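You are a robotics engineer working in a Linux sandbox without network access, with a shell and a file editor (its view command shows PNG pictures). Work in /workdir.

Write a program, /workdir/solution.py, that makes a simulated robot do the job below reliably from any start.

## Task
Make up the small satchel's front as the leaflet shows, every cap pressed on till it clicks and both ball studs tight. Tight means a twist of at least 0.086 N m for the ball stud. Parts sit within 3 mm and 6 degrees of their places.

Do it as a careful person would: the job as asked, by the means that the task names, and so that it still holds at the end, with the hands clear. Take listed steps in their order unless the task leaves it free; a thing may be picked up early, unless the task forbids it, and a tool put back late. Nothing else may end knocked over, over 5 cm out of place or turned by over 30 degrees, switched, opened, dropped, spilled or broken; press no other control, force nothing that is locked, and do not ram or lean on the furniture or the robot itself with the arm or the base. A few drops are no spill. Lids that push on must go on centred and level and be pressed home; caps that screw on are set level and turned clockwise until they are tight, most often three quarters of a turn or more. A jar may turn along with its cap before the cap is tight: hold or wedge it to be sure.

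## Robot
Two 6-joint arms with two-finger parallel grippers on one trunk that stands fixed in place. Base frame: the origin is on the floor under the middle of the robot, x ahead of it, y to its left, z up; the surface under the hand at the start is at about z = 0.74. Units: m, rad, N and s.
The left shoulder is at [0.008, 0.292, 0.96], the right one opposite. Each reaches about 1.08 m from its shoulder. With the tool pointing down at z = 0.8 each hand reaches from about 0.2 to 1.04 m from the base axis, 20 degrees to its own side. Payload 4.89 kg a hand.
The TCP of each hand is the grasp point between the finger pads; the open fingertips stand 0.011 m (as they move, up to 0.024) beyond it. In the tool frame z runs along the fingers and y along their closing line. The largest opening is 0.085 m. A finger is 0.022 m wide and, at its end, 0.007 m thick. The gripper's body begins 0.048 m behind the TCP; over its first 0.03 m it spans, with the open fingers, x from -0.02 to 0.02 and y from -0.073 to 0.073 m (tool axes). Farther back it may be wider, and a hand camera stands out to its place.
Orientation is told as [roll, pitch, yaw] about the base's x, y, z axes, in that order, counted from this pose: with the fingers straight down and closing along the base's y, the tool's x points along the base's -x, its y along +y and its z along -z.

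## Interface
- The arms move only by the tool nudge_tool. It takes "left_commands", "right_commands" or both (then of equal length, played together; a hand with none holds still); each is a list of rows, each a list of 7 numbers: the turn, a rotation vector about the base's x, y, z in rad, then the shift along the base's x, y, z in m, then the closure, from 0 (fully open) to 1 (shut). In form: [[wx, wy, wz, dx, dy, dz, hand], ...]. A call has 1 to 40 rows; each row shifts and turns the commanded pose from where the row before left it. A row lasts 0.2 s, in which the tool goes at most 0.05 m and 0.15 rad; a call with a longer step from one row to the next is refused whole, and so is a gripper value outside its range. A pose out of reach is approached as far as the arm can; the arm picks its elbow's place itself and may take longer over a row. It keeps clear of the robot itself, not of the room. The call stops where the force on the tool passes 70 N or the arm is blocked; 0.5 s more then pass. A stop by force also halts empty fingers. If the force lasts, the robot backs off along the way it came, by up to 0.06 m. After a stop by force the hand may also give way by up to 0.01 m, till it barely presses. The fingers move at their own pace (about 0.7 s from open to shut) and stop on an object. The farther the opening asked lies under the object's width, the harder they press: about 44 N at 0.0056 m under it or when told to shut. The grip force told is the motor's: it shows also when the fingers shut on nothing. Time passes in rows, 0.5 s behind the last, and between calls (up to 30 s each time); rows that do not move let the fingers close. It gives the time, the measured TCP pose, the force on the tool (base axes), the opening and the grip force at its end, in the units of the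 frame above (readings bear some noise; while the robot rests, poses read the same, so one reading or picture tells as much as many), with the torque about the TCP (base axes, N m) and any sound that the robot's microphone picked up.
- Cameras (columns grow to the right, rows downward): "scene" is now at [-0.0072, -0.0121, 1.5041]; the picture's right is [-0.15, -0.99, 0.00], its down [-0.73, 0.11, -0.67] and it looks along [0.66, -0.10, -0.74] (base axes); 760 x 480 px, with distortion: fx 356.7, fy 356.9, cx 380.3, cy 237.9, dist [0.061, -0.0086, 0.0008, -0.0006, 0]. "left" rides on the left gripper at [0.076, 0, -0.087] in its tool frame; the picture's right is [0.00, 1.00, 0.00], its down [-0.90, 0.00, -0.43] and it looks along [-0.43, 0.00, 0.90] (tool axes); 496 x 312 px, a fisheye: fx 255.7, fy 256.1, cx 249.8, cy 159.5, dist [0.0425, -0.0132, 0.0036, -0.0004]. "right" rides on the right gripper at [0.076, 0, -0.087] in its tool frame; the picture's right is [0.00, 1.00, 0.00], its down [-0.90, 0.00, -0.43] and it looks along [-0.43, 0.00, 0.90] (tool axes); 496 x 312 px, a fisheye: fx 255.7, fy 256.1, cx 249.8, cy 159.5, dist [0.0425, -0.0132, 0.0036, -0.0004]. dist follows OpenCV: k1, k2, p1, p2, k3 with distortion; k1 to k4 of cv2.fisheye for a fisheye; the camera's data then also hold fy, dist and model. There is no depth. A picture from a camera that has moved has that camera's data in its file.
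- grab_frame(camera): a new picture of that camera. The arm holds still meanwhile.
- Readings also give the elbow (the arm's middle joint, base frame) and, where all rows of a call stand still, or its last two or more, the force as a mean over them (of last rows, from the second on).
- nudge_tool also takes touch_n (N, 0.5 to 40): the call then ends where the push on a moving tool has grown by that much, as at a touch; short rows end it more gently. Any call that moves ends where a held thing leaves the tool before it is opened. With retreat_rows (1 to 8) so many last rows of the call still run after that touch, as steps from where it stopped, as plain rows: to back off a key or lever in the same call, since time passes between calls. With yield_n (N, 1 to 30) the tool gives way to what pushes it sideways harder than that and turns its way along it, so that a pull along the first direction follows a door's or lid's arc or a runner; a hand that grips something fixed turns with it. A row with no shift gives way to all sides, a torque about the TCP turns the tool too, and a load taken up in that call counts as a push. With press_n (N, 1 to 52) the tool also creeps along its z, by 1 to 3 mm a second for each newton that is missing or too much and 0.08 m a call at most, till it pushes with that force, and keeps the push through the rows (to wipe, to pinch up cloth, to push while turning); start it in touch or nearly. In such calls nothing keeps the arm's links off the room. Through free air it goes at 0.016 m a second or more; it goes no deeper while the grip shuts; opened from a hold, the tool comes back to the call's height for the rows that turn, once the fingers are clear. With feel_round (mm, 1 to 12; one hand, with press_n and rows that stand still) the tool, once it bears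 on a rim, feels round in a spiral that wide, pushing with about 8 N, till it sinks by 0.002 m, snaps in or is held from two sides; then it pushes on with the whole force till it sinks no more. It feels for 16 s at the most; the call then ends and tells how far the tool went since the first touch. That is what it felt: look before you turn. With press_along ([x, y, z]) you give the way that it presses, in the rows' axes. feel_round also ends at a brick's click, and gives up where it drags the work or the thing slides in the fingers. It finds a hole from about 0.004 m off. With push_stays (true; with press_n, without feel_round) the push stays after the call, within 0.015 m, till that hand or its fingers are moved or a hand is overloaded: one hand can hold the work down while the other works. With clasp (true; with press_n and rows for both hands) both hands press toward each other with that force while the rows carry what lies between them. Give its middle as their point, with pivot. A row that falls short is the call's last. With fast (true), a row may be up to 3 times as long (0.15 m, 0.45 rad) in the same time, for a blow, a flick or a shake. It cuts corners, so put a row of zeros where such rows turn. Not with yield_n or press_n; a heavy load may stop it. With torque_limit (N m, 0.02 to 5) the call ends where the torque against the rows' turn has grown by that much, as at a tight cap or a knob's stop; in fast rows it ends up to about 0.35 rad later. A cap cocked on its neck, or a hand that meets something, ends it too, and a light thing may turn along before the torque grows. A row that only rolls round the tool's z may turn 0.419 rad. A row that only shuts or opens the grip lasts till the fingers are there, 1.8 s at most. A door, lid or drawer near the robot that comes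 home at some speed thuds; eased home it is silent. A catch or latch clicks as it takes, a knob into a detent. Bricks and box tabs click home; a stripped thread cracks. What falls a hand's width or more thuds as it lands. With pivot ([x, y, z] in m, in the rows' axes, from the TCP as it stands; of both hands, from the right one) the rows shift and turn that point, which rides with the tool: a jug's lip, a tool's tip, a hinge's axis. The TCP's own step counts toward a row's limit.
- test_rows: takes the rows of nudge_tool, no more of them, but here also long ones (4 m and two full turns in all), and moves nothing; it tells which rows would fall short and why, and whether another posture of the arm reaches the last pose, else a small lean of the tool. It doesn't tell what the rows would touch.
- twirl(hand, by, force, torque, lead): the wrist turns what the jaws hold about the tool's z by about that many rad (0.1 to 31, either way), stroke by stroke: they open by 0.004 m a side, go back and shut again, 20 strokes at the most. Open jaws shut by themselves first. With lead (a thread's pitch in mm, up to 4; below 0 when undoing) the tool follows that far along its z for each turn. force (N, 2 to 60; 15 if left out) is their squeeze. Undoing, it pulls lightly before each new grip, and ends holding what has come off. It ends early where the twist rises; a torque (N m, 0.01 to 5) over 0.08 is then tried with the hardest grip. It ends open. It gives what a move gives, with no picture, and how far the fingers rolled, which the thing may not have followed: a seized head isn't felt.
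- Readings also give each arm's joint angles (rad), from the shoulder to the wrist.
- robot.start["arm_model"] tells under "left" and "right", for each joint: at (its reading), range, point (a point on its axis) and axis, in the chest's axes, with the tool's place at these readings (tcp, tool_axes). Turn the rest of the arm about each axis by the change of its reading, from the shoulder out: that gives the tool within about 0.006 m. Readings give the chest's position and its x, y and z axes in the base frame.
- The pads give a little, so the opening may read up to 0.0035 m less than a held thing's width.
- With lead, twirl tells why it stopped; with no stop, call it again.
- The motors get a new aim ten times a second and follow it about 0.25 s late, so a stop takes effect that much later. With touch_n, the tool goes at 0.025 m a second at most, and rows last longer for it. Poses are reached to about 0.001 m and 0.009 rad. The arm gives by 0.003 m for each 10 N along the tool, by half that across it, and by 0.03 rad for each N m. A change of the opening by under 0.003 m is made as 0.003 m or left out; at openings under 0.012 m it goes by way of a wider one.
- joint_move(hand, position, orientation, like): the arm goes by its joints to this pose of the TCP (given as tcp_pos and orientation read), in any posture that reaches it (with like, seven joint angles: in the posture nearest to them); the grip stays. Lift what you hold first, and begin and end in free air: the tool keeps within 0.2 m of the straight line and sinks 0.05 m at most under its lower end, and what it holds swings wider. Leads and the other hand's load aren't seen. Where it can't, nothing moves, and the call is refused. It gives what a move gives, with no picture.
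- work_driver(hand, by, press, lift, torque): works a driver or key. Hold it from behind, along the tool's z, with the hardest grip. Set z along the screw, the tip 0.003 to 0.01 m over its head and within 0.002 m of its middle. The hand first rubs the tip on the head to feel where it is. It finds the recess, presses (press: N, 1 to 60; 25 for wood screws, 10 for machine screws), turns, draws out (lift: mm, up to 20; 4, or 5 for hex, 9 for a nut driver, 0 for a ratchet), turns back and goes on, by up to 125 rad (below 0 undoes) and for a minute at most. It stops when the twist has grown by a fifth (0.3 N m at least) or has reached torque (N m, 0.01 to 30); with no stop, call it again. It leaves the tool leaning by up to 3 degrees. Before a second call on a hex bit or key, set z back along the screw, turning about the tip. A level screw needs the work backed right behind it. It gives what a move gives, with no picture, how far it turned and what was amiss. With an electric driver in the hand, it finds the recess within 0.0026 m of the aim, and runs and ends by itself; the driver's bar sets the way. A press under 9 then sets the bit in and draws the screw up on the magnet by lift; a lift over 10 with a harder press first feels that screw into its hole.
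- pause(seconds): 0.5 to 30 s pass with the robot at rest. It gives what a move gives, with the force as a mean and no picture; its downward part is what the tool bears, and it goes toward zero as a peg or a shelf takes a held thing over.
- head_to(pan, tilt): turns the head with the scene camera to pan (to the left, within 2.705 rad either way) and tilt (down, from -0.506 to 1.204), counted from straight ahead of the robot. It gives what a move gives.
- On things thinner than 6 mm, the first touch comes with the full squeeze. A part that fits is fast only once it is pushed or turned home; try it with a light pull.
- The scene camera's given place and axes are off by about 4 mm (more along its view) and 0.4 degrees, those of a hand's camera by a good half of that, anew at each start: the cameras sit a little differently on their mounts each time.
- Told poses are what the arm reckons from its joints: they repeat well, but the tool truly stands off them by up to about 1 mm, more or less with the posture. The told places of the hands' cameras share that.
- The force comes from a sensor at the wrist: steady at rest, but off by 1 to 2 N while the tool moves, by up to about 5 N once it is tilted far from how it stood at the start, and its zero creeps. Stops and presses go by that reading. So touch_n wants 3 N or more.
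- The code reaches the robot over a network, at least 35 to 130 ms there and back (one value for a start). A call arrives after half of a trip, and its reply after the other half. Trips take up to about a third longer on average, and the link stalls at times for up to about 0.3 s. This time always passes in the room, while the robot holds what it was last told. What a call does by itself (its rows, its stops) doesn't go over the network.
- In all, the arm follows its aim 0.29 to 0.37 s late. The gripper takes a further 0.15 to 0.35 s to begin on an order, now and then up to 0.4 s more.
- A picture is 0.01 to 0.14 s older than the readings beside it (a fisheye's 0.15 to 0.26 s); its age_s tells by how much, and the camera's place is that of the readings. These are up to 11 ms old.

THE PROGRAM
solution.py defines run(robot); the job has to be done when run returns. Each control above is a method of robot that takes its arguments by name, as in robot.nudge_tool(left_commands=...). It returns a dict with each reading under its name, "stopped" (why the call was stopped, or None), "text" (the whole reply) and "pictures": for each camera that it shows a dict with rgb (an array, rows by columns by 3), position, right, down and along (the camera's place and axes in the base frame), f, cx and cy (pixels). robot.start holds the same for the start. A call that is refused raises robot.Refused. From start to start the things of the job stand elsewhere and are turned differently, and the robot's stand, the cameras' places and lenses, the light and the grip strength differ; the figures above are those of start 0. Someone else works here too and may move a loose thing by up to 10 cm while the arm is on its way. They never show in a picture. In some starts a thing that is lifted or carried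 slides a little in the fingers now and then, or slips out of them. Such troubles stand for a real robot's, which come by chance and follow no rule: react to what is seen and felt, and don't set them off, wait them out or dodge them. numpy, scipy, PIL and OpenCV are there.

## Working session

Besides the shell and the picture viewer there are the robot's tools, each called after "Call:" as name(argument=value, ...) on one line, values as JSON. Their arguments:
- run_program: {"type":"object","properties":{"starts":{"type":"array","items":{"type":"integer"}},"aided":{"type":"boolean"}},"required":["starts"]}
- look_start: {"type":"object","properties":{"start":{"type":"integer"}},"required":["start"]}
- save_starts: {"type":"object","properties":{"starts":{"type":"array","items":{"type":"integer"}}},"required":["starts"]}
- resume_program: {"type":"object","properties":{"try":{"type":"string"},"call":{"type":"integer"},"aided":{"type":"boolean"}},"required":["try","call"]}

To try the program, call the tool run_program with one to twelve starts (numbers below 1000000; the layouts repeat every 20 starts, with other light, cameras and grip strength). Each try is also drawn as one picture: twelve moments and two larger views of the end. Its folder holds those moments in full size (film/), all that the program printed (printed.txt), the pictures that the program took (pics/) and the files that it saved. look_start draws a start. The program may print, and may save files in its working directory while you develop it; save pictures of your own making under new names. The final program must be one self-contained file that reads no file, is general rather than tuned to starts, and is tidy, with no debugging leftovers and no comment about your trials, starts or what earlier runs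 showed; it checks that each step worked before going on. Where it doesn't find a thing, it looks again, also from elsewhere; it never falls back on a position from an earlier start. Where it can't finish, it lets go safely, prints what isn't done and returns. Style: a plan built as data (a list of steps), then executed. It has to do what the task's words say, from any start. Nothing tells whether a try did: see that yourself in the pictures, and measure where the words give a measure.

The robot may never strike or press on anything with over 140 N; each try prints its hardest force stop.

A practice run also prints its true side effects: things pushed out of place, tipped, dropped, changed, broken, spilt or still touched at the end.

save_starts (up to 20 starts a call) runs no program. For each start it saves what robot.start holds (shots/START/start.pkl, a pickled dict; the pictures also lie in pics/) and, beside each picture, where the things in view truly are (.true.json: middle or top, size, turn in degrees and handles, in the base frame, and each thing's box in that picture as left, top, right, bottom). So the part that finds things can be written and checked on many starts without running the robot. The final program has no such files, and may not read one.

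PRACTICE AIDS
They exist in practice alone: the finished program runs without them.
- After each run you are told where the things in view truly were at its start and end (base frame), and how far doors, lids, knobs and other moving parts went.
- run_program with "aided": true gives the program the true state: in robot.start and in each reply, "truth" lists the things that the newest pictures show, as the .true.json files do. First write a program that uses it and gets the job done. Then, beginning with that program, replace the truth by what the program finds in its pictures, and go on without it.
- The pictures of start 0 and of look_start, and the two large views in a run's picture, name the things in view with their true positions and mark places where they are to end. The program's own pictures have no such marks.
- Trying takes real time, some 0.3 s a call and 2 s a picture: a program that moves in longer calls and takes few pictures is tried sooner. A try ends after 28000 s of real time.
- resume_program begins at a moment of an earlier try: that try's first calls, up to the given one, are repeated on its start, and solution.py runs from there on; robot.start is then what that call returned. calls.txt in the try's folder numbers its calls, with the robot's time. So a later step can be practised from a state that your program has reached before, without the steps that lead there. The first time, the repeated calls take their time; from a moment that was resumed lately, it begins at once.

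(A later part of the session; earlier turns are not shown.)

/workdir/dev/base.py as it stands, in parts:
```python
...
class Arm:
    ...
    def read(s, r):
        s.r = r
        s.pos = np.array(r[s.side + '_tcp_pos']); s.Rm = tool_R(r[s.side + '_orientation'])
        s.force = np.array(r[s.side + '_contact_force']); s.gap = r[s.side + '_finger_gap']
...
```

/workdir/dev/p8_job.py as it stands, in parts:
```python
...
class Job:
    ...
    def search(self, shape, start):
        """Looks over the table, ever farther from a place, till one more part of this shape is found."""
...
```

View /tmp/a.png

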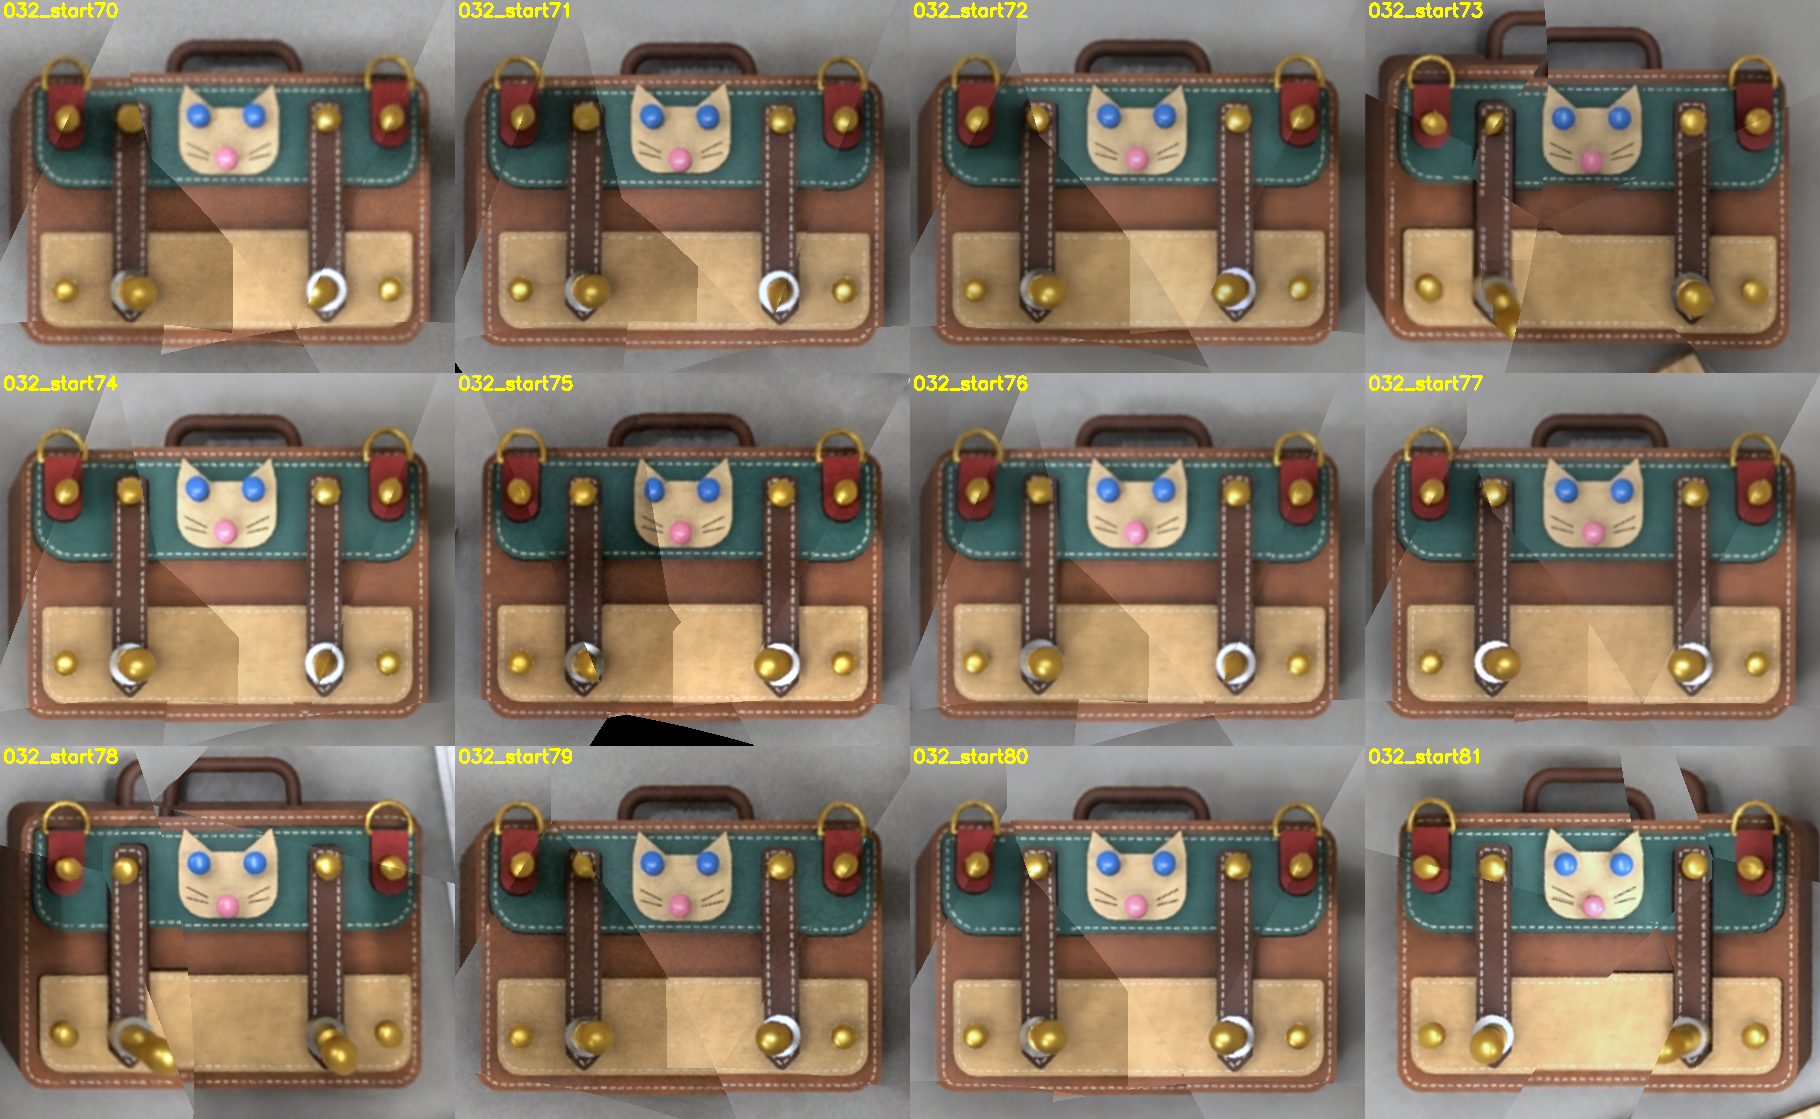

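```bash
cd /workdir; sed -n 55,80p runs/032_start78/log.txt | cut -c1-260; sed -n 68,80p runs/032_start78/calls.txt | cut -c1-300; echo ---- 74; sed -n 338,375p runs/032_start74/log.txt | cut -c1-200; echo ---- 79; sed -n 380,420p runs/032_start79/log.txt | cut -c1-200
```

```text
[  63  146.0 p19]   judged in confirm pocket panel(596.5 -193.7 786.2 y-9.9 t0.3) s0.86 col 1.00 d [ 0.8   0.87  0.15 -4.98  1.69 -0.91]
[  63  146.0 p19]  ====== 2 press the rivet cap at (-89.2, -44.1) mm cpu 53 real 373
[  63  146.0 p19]  =choose Move right rivet cap(632.8 -502.4 755.0 y0.0 t0.0) s0.72 c0.0 hand(632.8 -502.4 780.3 y0.0 t0.0) -> (507.1 -183.3 811.3 y5.2 t0.0) final cpu 55
[  63  146.0 p19]  pick Move right rivet cap(632.8 -502.4 755.0 y0.0 t0.0) s0.72 c0.0 hand(632.8 -502.4 780.3 y0.0 t0.0) -> (507.1 -183.3 811.3 y5.2 t0.0) final
[  65  151.3 p20]   judged in spotted rivet cap(632.3 -502.0 755.0 y0.0 t0.0) s0.64 col 1.00 d [-0.52  0.46  0.04 -0.   -0.    0.  ]
[  67  154.8 p20]   =feel -1.1 xy [-0.41 -0.52] F[0.3 0.1 0.6] (4,)
[  68  156.9 p20]   =set_gap asked 7.8 gap 13.6 grip 22 F[ 0.5 -0.2  0.9]
[  69  158.4 p20]  put_on press the rivet cap at (-89.2, -44.1) mm (-89.2 -44.1 4.0 y15.0 t0.0)
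[  71  161.6 p21]    held rivet cap(0.4 -0.0 -23.8 y-0.3 t0.3) s0.89 d [ 0.12 -0.31  0.    0.   -0.   -0.  ]
[  71  161.6 p21]   =check_load gap 14.0 grip 22 load (0.4 -0.0 -23.8 y-0.3 t0.3)
[  71  161.6 p21]   =check_satchel True (602.8 -155.5 782.0 y-9.8 t0.0)
[  73  165.4 p21]   =feel 2.3 xy [0.1  0.06] F[ 0.  -0.1  1.2] (4,)
[  74  167.6 p21]      > nudge_tool [] stopped in row 9 (right hand): the force on the tool passed its limit at 70 N (the readings are from after the stop); the commanded pose is now the me {}
[  74  167.6 p21]  =feel 13.6 xy [0.1 0.1] F[0.5 0.  1. ] (15, 0.0012)
[  75  169.1 p21]  =set_gap asked 20.0 gap 19.6 grip 0 F[0.1 0.3 0. ]
[  76  170.6 p21]  press_home rivet cap(507.4 -183.7 786.0 y-9.8 t0.0) s1.00
[  78  173.9 p21]   =feel 1.8 xy [ 0.38 -0.08] F[0.  0.  1.7] ()
[  79  175.8 p21]       > nudge_tool ['heard: snap'] stopped in row 7 (right hand): the force on the tool changed by as much as was asked; the commanded pose now lies on the row's line, as far along as t {}
[  79  175.8 p21]   =feel 12.9 xy [0.7 0.4] F[0.3 0.  2.2] (22, 0.0012)
[  80  177.1 p21]  confirm press the rivet cap at (-89.2, -44.1) mm
[  81  177.1 p22]   =check_satchel True (602.7 -155.1 782.0 y-9.9 t0.0)
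[  81  177.1 p22]   judged in confirm rivet cap(507.0 -183.3 786.5 y-9.9 t0.0) s0.75 col 1.00 d [-0.26 -0.08  0.49  0.   -0.   -0.  ]
[  81  177.1 p22]  ====== 3 press the rivet cap at (89.2, -44.1) mm cpu 56 real 428
[  81  177.1 p22]  =choose Move right rivet cap(623.7 -458.1 755.0 y-0.0 t0.0) s0.78 c0.0 hand(623.7 -458.1 780.3 y-0.0 t0.0) -> (683.0 -213.8 811.3 y5.1 t0.0) final cpu 59
[  81  177.1 p22]  pick Move right rivet cap(623.7 -458.1 755.0 y-0.0 t0.0) s0.78 c0.0 hand(623.7 -458.1 780.3 y-0.0 t0.0) -> (683.0 -213.8 811.3 y5.1 t0.0) final
[  83  182.4 p23]   judged in spotted rivet cap(623.6 -457.6 755.0 y-0.0 t0.0) s0.70 col 1.00 d [-0.05  0.46  0.03 -0.   -0.    0.  ]
68 156.9 s nudge_tool
69 158.4 s nudge_tool
70 161.6 s nudge_tool
71 161.6 s grab_frame
72 163.3 s nudge_tool
73 165.4 s nudge_tool
74 167.6 s nudge_tool
75 169.1 s nudge_tool
76 170.6 s nudge_tool
77 171.8 s nudge_tool
78 173.9 s nudge_tool
79 175.8 s nudge_tool
80 177.1 s nudge_tool
---- 74
[ 356  649.8 p77]  =choose Move right ball stud(634.1 -473.1 755.0 y-91.7 t0.0) s0.76 c0.0 hand(634.1 -473.1 781.6 y-1.7 t0.0) -> (572.2 -99.3 820.6 y-1.7 t0.0) final cpu 88
[ 356  649.8 p77]  pick Move right ball stud(634.1 -473.1 755.0 y-91.7 t0.0) s0.76 c0.0 hand(634.1 -473.1 781.6 y-1.7 t0.0) -> (572.2 -99.3 820.6 y-1.7 t0.0) final
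[ 359  658.6 p78]   judged in spotted ball stud(634.1 -473.0 755.1 y-91.7 t0.0) s0.66 col 1.00 d [-0.03  0.04  0.14 -0.    0.   -0.  ]
[ 361  662.6 p78]   =feel -0.7 xy [-0.16 -0.17] F[-1.   0.1  0.8] (4,)
[ 362  665.0 p78]   =set_gap asked 10.5 gap 16.4 grip 20 F[-0.8  0.4  0.8]
[ 363  666.6 p78]  put_on screw the ball stud at (-54.1, -44.1) mm (-54.1 -44.1 12.0 y-0.0 t0.0)
[ 365  670.2 p79]    held ball stud(-1.2 0.1 -26.6 y-90.2 t0.1) s0.66 d [-1.3  -0.37  0.   -0.    0.   -0.  ]
[ 365  670.2 p79]   =check_load gap 16.4 grip 21 load (-1.2 0.1 -26.6 y-90.2 t0.1)
[ 365  670.2 p79]   =check_satchel True (614.7 -154.9 782.0 y-91.6 t0.0)
[ 369  676.9 p79]   =feel 10.6 xy [0.57 0.02] F[-0.9  0.1  0.6] (4,)
[ 370  678.3 p79]   =feel 10.5 xy [0.17 0.22] F[-0.2  0.   1.5] (7,)
[ 371  680.0 p79]   refind_satchel
[ 373  682.7 p80]     held ball stud(0.7 -0.0 -26.6 y-90.2 t0.1) s0.60 d [ 1.88 -0.06  0.02  0.    0.    0.  ]
[ 373  682.7 p80]    !! check_load Trouble the ball stud is not in the fingers as it was
[ 373  682.7 p80]   !! refind_satchel Trouble the ball stud is not in the fingers as it was
[ 373  682.7 p80]  !! put_on Trouble the ball stud is not in the fingers as it was
[ 373  682.7 p80]  set_down (410.5 -58.5 740.0 y-90.0 t0.0)
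[ 376  689.0 p80]   =feel 4.2 xy [-0.62 -0.35] F[-0.9  0.1  1.4] ()
[ 377  691.1 p80]   =set_gap asked 85.0 gap 85.3 grip 0 F[-1.  -0.1  0.9]
[ 378  692.5 p80]   inspect ball stud(410.5 -58.5 740.0 y-90.0 t0.0) s1.00
[ 384  700.5 p83]    =strays cpu 92
          ball stud(411.7 -58.6 740.0 y-91.6 t0.0) s0.83
[ 384  700.5 p83]  =choose Move right ball stud(411.7 -58.6 740.0 y-91.6 t0.0) s0.83 c0.0 hand(411.7 -58.6 766.6 y-1.6 t0.0) -> (572.2 -99.6 820.6 y-1.6 t0.0) final cpu 93
[ 384  700.5 p83]  pick Move right ball stud(411.7 -58.6 740.0 y-91.6 t0.0) s0.83 c0.0 hand(411.7 -58.6 766.6 y-1.6 t0.0) -> (572.2 -99.6 820.6 y-1.6 t0.0) final
[ 387  707.2 p84]   judged in spotted ball stud(411.9 -58.7 740.0 y-91.6 t0.0) s0.72 col 1.00 d [ 0.15 -0.09 -0.05 -0.    0.   -0.  ]
[ 389  710.8 p84]   =feel 0.1 xy [-0.11  0.13] F[-0.5  0.8  1.1] (4,)
[ 390  713.2 p84]   =set_gap asked 10.5 gap 16.4 grip 21 F[-0.5  0.6  1.5]
[ 391  714.8 p84]  put_on screw the ball stud at (-54.1, -44.1) mm (-54.1 -44.1 12.0 y-0.0 t0.0)
[ 393  717.2 p85]    held ball stud(0.0 -0.0 -26.8 y-90.3 t0.4) s0.64 d [ 0.02  0.09 -0.01  0.   -0.    0.  ]
[ 393  717.2 p85]   =check_load gap 16.4 grip 21 load (0.0 -0.0 -26.8 y-90.3 t0.4)
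[ 393  717.2 p85]   =check_satchel True (614.8 -155.0 782.0 y-91.8 t0.0)
[ 395  721.2 p85]   =feel 5.3 xy [-0.18 -0.03] F[-1.  -0.2  1.2] (4,)
[ 397  725.2 p85]  =set_gap asked 22.4 gap 22.1 grip 0 F[-0.9  0.   0.5]
[ 398  726.8 p85]  screw_tight screw the ball stud at (-54.1, -44.1) mm ball stud(572.4 -99.5 794.0 y-91.8 t0.0) s1.00
[ 408  785.9 p85]      > twirl []  {'fingers rolled': 12.008, 'strokes': 5}
[ 415  840.3 p85]      > twirl []  {'fingers rolled': 12.008, 'strokes': 5}
[ 418  889.2 p85]      > twirl []  {'fingers rolled': 12.008, 'strokes': 5}
[ 420  923.9 p85]      > twirl [] it turns too hard, or the strokes slip, at about 0.14 N m {'fingers rolled': 3.264, 'strokes': 4}
---- 79
[ 464  990.0 p88]    =strays cpu 110
          ball stud(541.7 -50.4 740.0 y-82.3 t0.0) s0.81
[ 464  990.0 p88]  =choose Move right ball stud(541.7 -50.4 740.0 y-82.3 t0.0) s0.81 c0.1 hand(541.7 -50.4 766.6 y-7.3 t0.0) -> (706.5 -109.0 820.6 y-7.3 t0.0) final cpu 110
[ 464  990.0 p88]  pick Move right ball stud(541.7 -50.4 740.0 y-82.3 t0.0) s0.81 c0.1 hand(541.7 -50.4 766.6 y-7.3 t0.0) -> (706.5 -109.0 820.6 y-7.3 t0.0) final
[ 467  995.5 p89]   judged in spotted ball stud(542.0 -50.3 740.0 y-82.3 t0.0) s0.64 col 1.00 d [ 0.25  0.09  0.02 -0.    0.    0.  ]
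[ 469  999.0 p89]   =feel 0.0 xy [0.1  0.79] F[-0.3  0.3  0.3] (4,)
[ 470 1000.5 p89]   =set_gap asked 10.5 gap 16.4 grip 16 F[-0.3  0.4  0.3]
[ 471 1002.0 p89]  put_on screw the ball stud at (54.1, -44.1) mm (54.1 -44.1 12.0 y0.0 t0.0)
[ 473 1004.3 p90]    held ball stud(-1.6 -0.1 -26.7 y-75.2 t0.3) s0.42 d [-1.44  0.74 -0.01  0.   -0.   -0.  ]
[ 473 1004.3 p90]   =check_load gap 16.4 grip 16 load (-1.6 -0.1 -26.7 y-75.2 t0.3)
[ 473 1004.3 p90]   =check_satchel True (742.8 -49.0 782.0 y-82.3 t0.0)
[ 476 1009.0 p90]   =feel 11.2 xy [-0.23  0.11] F[0.  0.7 0.7] (4,)
[ 477 1010.3 p90]   =feel 11.2 xy [-0.23  0.11] F[-0.2  0.4  0.7] (7,)
[ 478 1012.0 p90]   refind_satchel
[ 480 1014.5 p91]     held ball stud(-3.2 0.0 -26.7 y-75.2 t0.3) s0.58 d [-1.64  0.08  0.01 -0.    0.    0.  ]
[ 480 1014.5 p91]    !! check_load Trouble the ball stud is not in the fingers as it was
[ 480 1014.5 p91]   !! refind_satchel Trouble the ball stud is not in the fingers as it was
[ 480 1014.5 p91]  !! put_on Trouble the ball stud is not in the fingers as it was
[ 480 1014.5 p91]  set_down (542.5 -49.5 740.0 y-75.0 t0.0)
[ 483 1020.1 p91]   =feel 8.1 xy [ 0.6  -0.21] F[-0.1  0.2  0.9] ()
[ 484 1022.2 p91]   =set_gap asked 85.0 gap 85.2 grip 0 F[-0.4  0.3  0.5]
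[ 485 1023.5 p91]   inspect ball stud(542.5 -49.5 740.0 y-75.0 t0.0) s1.00
[ 491 1030.7 p94]    =strays cpu 115
          ball stud(544.7 -49.9 740.0 y-82.3 t0.0) s0.79
[ 491 1030.7 p94]  =choose Move right ball stud(544.7 -49.9 740.0 y-82.3 t0.0) s0.79 c0.1 hand(544.7 -49.9 766.6 y-7.3 t0.0) -> (706.3 -108.5 820.6 y-7.3 t0.0) final cpu 115
[ 491 1030.7 p94]  pick Move right ball stud(544.7 -49.9 740.0 y-82.3 t0.0) s0.79 c0.1 hand(544.7 -49.9 766.6 y-7.3 t0.0) -> (706.3 -108.5 820.6 y-7.3 t0.0) final
[ 494 1037.3 p95]   judged in spotted ball stud(545.1 -49.9 740.1 y-82.3 t0.0) s0.71 col 1.00 d [ 0.38  0.01  0.07 -0.    0.   -0.  ]
[ 496 1040.8 p95]   =feel 0.1 xy [0.31 0.26] F[-0.1  0.2  0.5] (4,)
[ 497 1042.3 p95]   =set_gap asked 10.5 gap 16.4 grip 16 F[-0.1  0.3  0.4]
[ 498 1043.8 p95]  put_on screw the ball stud at (54.1, -44.1) mm (54.1 -44.1 12.0 y0.0 t0.0)
[ 500 1046.2 p96]    held ball stud(0.3 0.0 -26.6 y-74.8 t0.3) s0.60 d [ 0.51  0.36  0.01  0.    0.   -0.  ]
[ 500 1046.2 p96]   =check_load gap 16.4 grip 17 load (0.3 0.0 -26.6 y-74.8 t0.3)
[ 500 1046.2 p96]   =check_satchel True (742.6 -49.0 782.0 y-82.3 t0.0)
[ 502 1050.0 p96]   =feel 4.7 xy [0.15 0.31] F[-0.7  0.   1. ] (4,)
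[ 504 1054.2 p96]  =set_gap asked 22.4 gap 22.4 grip 0 F[-0.1  0.2  0.5]
[ 505 1055.8 p96]  screw_tight screw the ball stud at (54.1, -44.1) mm ball stud(706.1 -108.5 794.0 y-82.3 t0.0) s1.00
[ 519 1119.2 p96]      > twirl []  {'fingers rolled': 12.008, 'strokes': 5}
[ 526 1173.0 p96]      > twirl []  {'fingers rolled': 12.008, 'strokes': 5}
[ 529 1221.0 p96]      > twirl []  {'fingers rolled': 12.008, 'strokes': 5}
[ 531 1239.3 p96]      > twirl [] the twist at the wrist rose to the torque asked for {'fingers rolled': 0.14, 'strokes': 2}
[ 533 1254.0 p96]      > twirl [] the twist at the wrist rose to the torque asked for {'fingers rolled': 0.0, 'strokes': 2}
```

```bash
cd /workdir; echo ---- 75; sed -n 26,72p runs/032_start75/log.txt | cut -c1-220; echo ---- 76; sed -n 42,75p runs/032_start76/log.txt | cut -c1-220; echo ---- 72; sed -n 290,315p runs/032_start72/log.txt | cut -c1-200
```

```text
---- 75
[  28   71.2 p13]  ====== 0 lay the flap panel at (0, 42.1) mm cpu 53 real 279
[  28   71.2 p13]  =choose Move right flap panel(659.3 231.6 761.0 y-103.3 t0.0) s0.58 c0.8 hand(659.3 231.6 776.2 y76.7 t0.0) -> (784.3 -41.3 801.2 y92.5 t0.0) final cpu 53
[  28   71.2 p13]  pick Move right flap panel(659.3 231.6 761.0 y-103.3 t0.0) s0.58 c0.8 hand(659.3 231.6 776.2 y76.7 t0.0) -> (784.3 -41.3 801.2 y92.5 t0.0) final
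[  30   94.5 p14]   judged in spotted flap panel(660.6 231.7 761.4 y-103.5 t0.0) s0.82 col 1.00 d [ 1.28  0.02  0.36  0.   -0.   -4.34]
[  32   97.7 p14]   =feel 0.6 xy [0.26 0.13] F[0.4 0.  0. ] (4,)
[  33   99.6 p14]   =set_gap asked 51.7 gap 55.9 grip 18 F[ 0.4  0.1 -0.1]
[  34  101.0 p14]  put_on lay the flap panel at (0, 42.1) mm (0.0 42.1 4.0 y0.0 t0.0)
[  35  104.0 p14]      > nudge_tool [] stopped in row 12 (right hand): the held thing left the tool; the commanded pose is now the measured one {}
[  35  104.0 p14]  !! put_on Trouble a part slipped from the right hand
[  36  105.1 p14]  =set_gap asked 55.2 gap 55.7 grip 0 F[-0.1 -0.3  0.6]
[  37  106.2 p14]  search flap panel [773.01 -17.41 840.22]
[  43  113.2 p17]   =strays cpu 76
          flap panel(749.1 38.8 789.3 y-95.0 t6.7) s0.75
[  43  113.2 p17]   inspect flap panel(749.1 38.8 789.3 y-95.0 t6.7) s0.75
[  49  141.2 p20]    =strays cpu 90
          flap panel(749.0 38.7 789.4 y-95.1 t6.7) s0.69
[  49  141.2 p20]  =choose Move right flap panel(749.0 38.7 789.4 y-95.1 t6.7) s0.69 c1.3 hand(752.0 75.1 800.5 y84.9 t6.7) -> (782.8 -6.4 801.2 y92.5 t0.0) final cpu 90
[  49  141.2 p20]  pick Move right flap panel(749.0 38.7 789.4 y-95.1 t6.7) s0.69 c1.3 hand(752.0 75.1 800.5 y84.9 t6.7) -> (782.8 -6.4 801.2 y92.5 t0.0) final
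[  51  157.0 p21]   judged in spotted flap panel(748.5 38.5 790.7 y-95.3 t6.7) s0.74 col 1.00 d [-0.46 -0.23  1.32  0.   -0.   -2.16]
[  53  160.4 p21]   =feel 0.7 xy [-0.5  0.7] F[-0.3 -0.2  0. ] (4,)
[  54  162.6 p21]       > nudge_tool [] stopped in row 2 (right hand): the held thing left the tool; the commanded pose is now the measured one {}
[  54  162.6 p21]   !! set_gap Trouble a part slipped from the right hand
[  54  162.6 p21]  !! pick Trouble a part slipped from the right hand
[  55  164.0 p21]  =set_gap asked 58.3 gap 58.3 grip 0 F[-0.8  0.  -0.5]
[  56  165.5 p21]  search flap panel [751.52  76.07 805.42]
[  62  173.8 p24]   =strays cpu 117
          flap panel(753.4 38.5 789.6 y-95.6 t6.8) s0.73
          flap panel(722.9 193.9 748.0 y51.4 t180.0) s0.12
[  62  173.8 p24]   inspect flap panel(753.4 38.5 789.6 y-95.6 t6.8) s0.73
[  68  207.1 p27]    =strays cpu 132
          flap panel(753.5 38.6 789.2 y-95.6 t6.9) s0.69
[  68  207.1 p27]  =choose Move right flap panel(753.5 38.6 789.2 y-95.6 t6.9) s0.69 c1.3 hand(756.8 74.9 800.2 y84.4 t6.9) -> (782.8 -6.4 801.2 y92.5 t0.0) final cpu 132
[  68  207.1 p27]  pick Move right flap panel(753.5 38.6 789.2 y-95.6 t6.9) s0.69 c1.3 hand(756.8 74.9 800.2 y84.4 t6.9) -> (782.8 -6.4 801.2 y92.5 t0.0) final
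[  70  223.9 p28]   judged in spotted flap panel(754.1 39.2 790.1 y-95.6 t6.9) s0.76 col 1.00 d [ 0.63  0.65  0.88 -0.    0.    0.74]
[  72  227.2 p28]   =feel 0.6 xy [-0.43  0.03] F[-0.3 -0.1  0.1] (4,)
[  73  228.7 p28]   =set_gap asked 51.7 gap 55.9 grip 18 F[-0.3  0.4  0.1]
[  74  230.2 p28]  put_on lay the flap panel at (0, 42.1) mm (0.0 42.1 4.0 y0.0 t0.0)
[  77  233.3 p29]    held flap panel(-35.3 0.1 -16.3 y179.8 t0.1) s0.77 d [-0.45  0.61 -0.24  2.21  0.9  -3.25]
[  77  233.3 p29]   =check_load gap 55.9 grip 18 load (-35.3 0.1 -16.3 y179.8 t0.1)
[  77  233.3 p29]   =check_satchel True (742.9 -44.1 782.0 y-87.5 t0.0)
[  80  239.1 p29]   =feel 3.1 xy [-0.36  0.14] F[0.5 1.2 0.2] (4,)
[  81  240.4 p29]  =set_gap asked 61.9 gap 61.9 grip 0 F[0.5 0.7 0.2]
[  82  241.8 p29]  confirm lay the flap panel at (0, 42.1) mm
[  83  241.8 p30]   =check_satchel True (742.0 -43.1 782.0 y-87.5 t0.0)
[  83  241.8 p30]   judged in confirm flap panel(784.4 -42.9 786.5 y-87.5 t0.2) s0.77 col 0.99 d [ 0.32 -1.6   0.48  3.1   1.71  0.04]
[  83  241.8 p30]  ====== 1 lay the pocket panel at (0, -40.1) mm cpu 133 real 546
[  83  241.8 p30]  =choose Move right pocket panel(571.7 252.7 761.0 y-103.2 t0.0) s0.66 c0.6 hand(571.7 252.7 776.6 y76.8 t0.0) -> (701.9 -44.8 801.6 y92.5 t0.0) final cpu 133
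---- 76
[  44  113.0 p16]  =choose Move right pocket panel(643.1 105.3 761.0 y-78.7 t0.0) s0.67 c0.6 hand(643.1 105.3 776.6 y-78.7 t0.0) -> (680.4 -147.5 801.6 y-93.9 t0.0) final cpu 51
[  44  113.0 p16]  pick Move right pocket panel(643.1 105.3 761.0 y-78.7 t0.0) s0.67 c0.6 hand(643.1 105.3 776.6 y-78.7 t0.0) -> (680.4 -147.5 801.6 y-93.9 t0.0) final
[  47  116.9 p17]   judged in spotted pocket panel(642.9 106.7 761.3 y-78.8 t0.0) s0.64 col 1.00 d [-0.23  1.44  0.26 -0.   -0.   -1.99]
[  49  121.0 p17]   =feel -0.0 xy [-0.02  0.3 ] F[-0.3  0.   0.6] (4,)
[  50  122.5 p17]   =set_gap asked 49.7 gap 53.9 grip 20 F[-0.2  0.   0.5]
[  51  123.9 p17]  put_on lay the pocket panel at (0, -40.1) mm (0.0 -40.1 4.0 y0.0 t0.0)
[  53  126.9 p18]    held pocket panel(0.1 0.1 -15.4 y0.1 t0.1) s0.72 d [-0.2   0.09  0.13 -0.99 -0.25  1.93]
[  53  126.9 p18]   =check_load gap 53.9 grip 20 load (0.1 0.1 -15.4 y0.1 t0.1)
[  53  126.9 p18]   =check_satchel True (720.3 -149.7 782.0 y-93.8 t0.0)
[  60  137.5 p18]       > nudge_tool [] stopped in row 9 (right hand): the held thing left the tool; the commanded pose is now the measured one {}
[  60  137.5 p18]   !! feel Trouble a part slipped from the right hand
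[  60  137.5 p18]  !! put_on Trouble a part slipped from the right hand
[  61  138.9 p18]  =set_gap asked 64.3 gap 64.4 grip 0 F[-0.2  0.   0.2]
[  62  140.4 p18]  search pocket panel [ 679.84 -147.61  807.13]
[  68  147.5 p21]   =strays cpu 62
          pocket panel(680.8 -148.1 786.0 y-94.2 t0.0) s0.82
          pocket panel(680.8 -148.1 782.0 y-94.2 t180.0) s0.45
[  68  147.5 p21]   inspect pocket panel(680.8 -148.1 786.0 y-94.2 t0.0) s0.82
[  74  164.1 p24]    =strays cpu 69
          pocket panel(680.5 -147.9 786.0 y-94.0 t0.0) s0.80
          pocket panel(680.5 -147.9 782.0 y-94.0 t180.0) s0.39
[  74  164.1 p24]  ====== 2 press the rivet cap at (-89.2, -44.1) mm cpu 69 real 410
[  74  164.1 p24]  =choose Move right rivet cap(636.7 -472.7 755.0 y-0.0 t0.0) s0.63 c0.0 hand(636.7 -472.7 780.3 y-0.0 t0.0) -> (682.2 -57.8 811.3 y-3.8 t0.0) final cpu 74
[  74  164.1 p24]  pick Move right rivet cap(636.7 -472.7 755.0 y-0.0 t0.0) s0.63 c0.0 hand(636.7 -472.7 780.3 y-0.0 t0.0) -> (682.2 -57.8 811.3 y-3.8 t0.0) final
[  76  177.8 p25]   judged in spotted rivet cap(636.1 -472.4 754.9 y-0.0 t0.0) s0.60 col 1.00 d [-0.52  0.28 -0.06  0.   -0.   -0.  ]
[  79  182.7 p25]   =feel 0.0 xy [0.1  0.31] F[-0.5  0.3  0.3] (4,)
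[  80  184.8 p25]   =set_gap asked 7.8 gap 13.6 grip 20 F[-0.4  0.   0.2]
[  81  186.2 p25]  put_on press the rivet cap at (-89.2, -44.1) mm (-89.2 -44.1 4.0 y90.0 t0.0)
[  84  191.2 p26]    held rivet cap(0.6 -0.0 -25.0 y0.0 t0.2) s0.83 d [ 0.57  0.13 -0.01  0.    0.    0.  ]
[  84  191.2 p26]   =check_load gap 13.6 grip 21 load (0.6 -0.0 -25.0 y0.0 t0.2)
[  84  191.2 p26]   =check_satchel True (720.4 -150.0 782.0 y-93.8 t0.0)
[  88  198.0 p26]   =feel 2.9 xy [-0.19  0.28] F[-0.7  0.6  1.3] (4,)
[  89  200.6 p26]  =feel 11.7 xy [ 0.7 -0.2] F[-0.9  0.2  0.7] (15, 0.0012)
[  90  202.0 p26]  =set_gap asked 19.9 gap 19.7 grip 0 F[-0.3  0.3  0.1]
---- 72
[ 300  553.0 p64]  ====== 17 press the rivet cap at (89.2, 48.1) mm cpu 89 real 1079
[ 300  553.0 p64]  =choose Move right rivet cap(694.5 -413.5 755.0 y0.0 t0.0) s0.55 c2.1 hand(698.6 -406.4 779.5 y60.0 t6.0) -> (757.1 -145.2 814.5 y-13.3 t6.0) final cpu 90
[ 300  553.0 p64]  pick Move right rivet cap(694.5 -413.5 755.0 y0.0 t0.0) s0.55 c2.1 hand(698.6 -406.4 779.5 y60.0 t6.0) -> (757.1 -145.2 814.5 y-13.3 t6.0) final
[ 302  558.8 p65]   judged in spotted rivet cap(696.5 -412.3 754.9 y0.0 t0.0) s0.59 col 1.00 d [ 2.01  1.21 -0.05 -0.   -0.    0.  ]
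[ 304  562.5 p65]   =feel -0.1 xy [ 0.5  -0.12] F[0.5 1.2 0.2] (4,)
[ 305  564.2 p65]   =set_gap asked 7.8 gap 13.6 grip 20 F[ 0.6  0.6 -0.1]
[ 306  565.7 p65]  put_on press the rivet cap at (89.2, 48.1) mm (89.2 48.1 8.0 y15.0 t0.0)
[ 308  569.1 p66]    held rivet cap(-3.4 -0.0 -25.1 y-60.1 t5.9) s0.38 d [ 2.32 -0.4   0.    0.   -0.    0.  ]
[ 308  569.1 p66]   !! check_load Trouble the rivet cap is not in the fingers as it was
[ 308  569.1 p66]  !! put_on Trouble the rivet cap is not in the fingers as it was
[ 308  569.1 p66]  set_down (497.5 -49.5 740.6 y-60.0 t0.0)
[ 311  575.8 p66]   =feel 4.4 xy [-0.11  0.37] F[0.8 0.5 1.3] ()
[ 312  578.0 p66]   =set_gap asked 85.0 gap 85.2 grip 0 F[0.6 0.3 0.7]
[ 313  579.5 p66]   inspect rivet cap(497.5 -49.5 740.6 y-60.0 t0.0) s1.00
[ 319  587.2 p69]    =strays cpu 93
          rivet cap(497.6 -49.9 740.0 y-88.3 t0.0) s0.74
[ 319  587.2 p69]  =choose Move right rivet cap(497.6 -49.9 740.0 y-88.3 t0.0) s0.74 c0.0 hand(497.6 -49.9 765.3 y1.7 t0.0) -> (749.1 -143.3 815.3 y1.7 t0.0) final cpu 94
[ 319  587.2 p69]  pick Move right rivet cap(497.6 -49.9 740.0 y-88.3 t0.0) s0.74 c0.0 hand(497.6 -49.9 765.3 y1.7 t0.0) -> (749.1 -143.3 815.3 y1.7 t0.0) final
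[ 322  593.2 p70]   judged in spotted rivet cap(497.5 -49.8 739.9 y-88.3 t0.0) s0.71 col 1.00 d [-0.07  0.12 -0.1  -0.    0.    0.  ]
[ 324  596.8 p70]   =feel -0.4 xy [ 0.01 -0.03] F[0.6 0.  1.4] (4,)
[ 325  598.3 p70]   =set_gap asked 7.8 gap 13.6 grip 18 F[ 0.5 -0.2  1.1]
[ 326  599.9 p70]  put_on press the rivet cap at (89.2, 48.1) mm (89.2 48.1 8.0 y0.0 t0.0)
[ 329  604.5 p71]    held rivet cap(-0.1 -0.0 -24.6 y-90.4 t0.2) s0.79 d [-0.05 -0.06 -0.    0.    0.   -0.  ]
[ 329  604.5 p71]   =check_load gap 13.6 grip 19 load (-0.1 -0.0 -24.6 y-90.4 t0.2)
[ 329  604.5 p71]   =check_satchel True (698.2 -55.3 782.0 y-88.3 t0.0)
[ 332  609.9 p71]   =feel 2.4 xy [0.03 0.08] F[-0.6  0.2  1.5] (4,)
```

```bash
cd /workdir; grep -H "passed its limit" runs/0*/log.txt | cut -c1-170; python3 - <<'P'
import re,glob,numpy as np,collections
D=collections.defaultdict(list); snaps=collections.Counter(); first=[]
for f in sorted(glob.glob('runs/032_*/log.txt')):
    L=open(f).read().splitlines()
    for i,l in enumerate(L):
        m=re.search(r'held (.*)\(.* s([\d.]+) d \[(.*)\]',l)
        if m:
            fe=next((float(re.search(r'=feel (\S+)',x)[1]) for x in L[i+1:i+4] if '=feel' in x),np.nan)
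            D[m[1]].append((float(m[2]),float(m[3].split()[0]),fe))
for k,v in D.items():
    v=np.array(v); print(k,len(v),'score',np.percentile(v[:,0],[0,5,50]).round(2),'dx',np.sort(v[:,1])[[0,1,2,3,-3,-2,-1]],'feel',np.sort(v[~np.isnan(v[:,2]),2])[[0,1,-4,-3,-2,-1]])
for f in sorted(glob.glob('runs/03[02]_*/log.txt')+glob.glob('runs/029_*/log.txt')):
    L=open(f).read().splitlines()
    for i,l in enumerate(L):
        if 'heard: snap' in l: snaps[re.sub(r'.*F\[.*\] ','',L[i+1])[:30]]+=1
print(snaps)
P
```

```text
runs/021_start107/log.txt:[  89  198.6 p26]      > nudge_tool [] stopped in row 14 (left hand): the force on the tool passed its limit at 70 N (the readings are from afte
runs/022_start118/log.txt:[ 185  500.3 p60]       > nudge_tool [] stopped in row 12 (right hand): the force on the tool passed its limit at 70 N (the readings are from af
runs/032_start78/log.txt:[  74  167.6 p21]      > nudge_tool [] stopped in row 9 (right hand): the force on the tool passed its limit at 70 N (the readings are from after
flap panel 13 score [0.69 0.7  0.76] dx [-0.85 -0.78 -0.58 -0.45  0.01  0.02  0.23] feel [1.4 1.6 3.  3.1 3.1 3.4]
pocket panel 12 score [0.65 0.68 0.8 ] dx [-0.96 -0.84 -0.61 -0.24  0.19  0.26  0.53] feel [1.4 1.7 2.5 2.7 2.7 3.1]
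rivet cap 76 score [0.37 0.48 0.76] dx [-0.43 -0.34 -0.26 -0.24  0.79  0.93  2.32] feel [1.8 1.9 3.1 3.2 3.2 4.7]
cat badge 14 score [0.27 0.38 0.66] dx [-0.57 -0.51 -0.38 -0.31  0.11  0.19  0.21] feel [1.2 1.9 2.6 2.7 2.7 3.4]
nose cap 13 score [0.26 0.27 0.67] dx [-0.46 -0.3  -0.28 -0.09  0.46  0.69  0.72] feel [1.8 2.1 2.6 2.7 2.8 3. ]
eye cap 24 score [0.43 0.47 0.7 ] dx [-0.36 -0.34 -0.3  -0.26  0.65  0.66  0.87] feel [1.9 2.2 3.2 3.2 3.2 3.2]
closing strap 24 score [0.35 0.43 0.64] dx [-0.38 -0.16 -0.16 -0.14  0.34  0.45  0.48] feel [0.7 0.9 1.6 1.8 1.8 2.1]
ring tab 27 score [0.41 0.44 0.56] dx [-0.6  -0.37 -0.34 -0.31  0.22  0.22  0.24] feel [1.2 1.3 2.8 2.9 3.4 9.1]
silver concho 24 score [0.55 0.59 0.71] dx [-0.61 -0.13 -0.08 -0.04  0.44  0.53  0.56] feel [0.7 0.9 3.  3.1 3.3 3.5]
ball stud 34 score [0.42 0.5  0.6 ] dx [-1.64 -1.44 -1.3  -1.07  0.51  0.66  1.88] feel [ 3.8  4.3  6.7  8.6 10.6 11.2]
Counter({'(15, 0.0012)': 271, '(22, 0.0012)': 39, '[ 163  344.7 p36]  =set_gap as': 1, '[ 293  572.2 p60]  =set_gap as': 1, '[ 291  575.2 p59]  =set_gap as': 1, '[ 289  573.6 p59]  =set_gap as': 1, '[ 334  667.7 p77]  =set_gap as': 1, '[ 284  549.5 p59]  =set_gap as': 1, '[ 359  701.4 p76]  =set_gap as': 1, '[ 165  324.6 p34]  =set_gap as': 1, '[ 320  584.1 p61]  =set_gap as': 1, '[ 312  576.1 p66]  =set_gap as': 1, '[ 126  266.2 p32]  =set_gap as': 1, '[ 122  247.0 p30]  =set_gap as': 1, '[ 284  543.1 p59]  =set_gap as': 1})
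```

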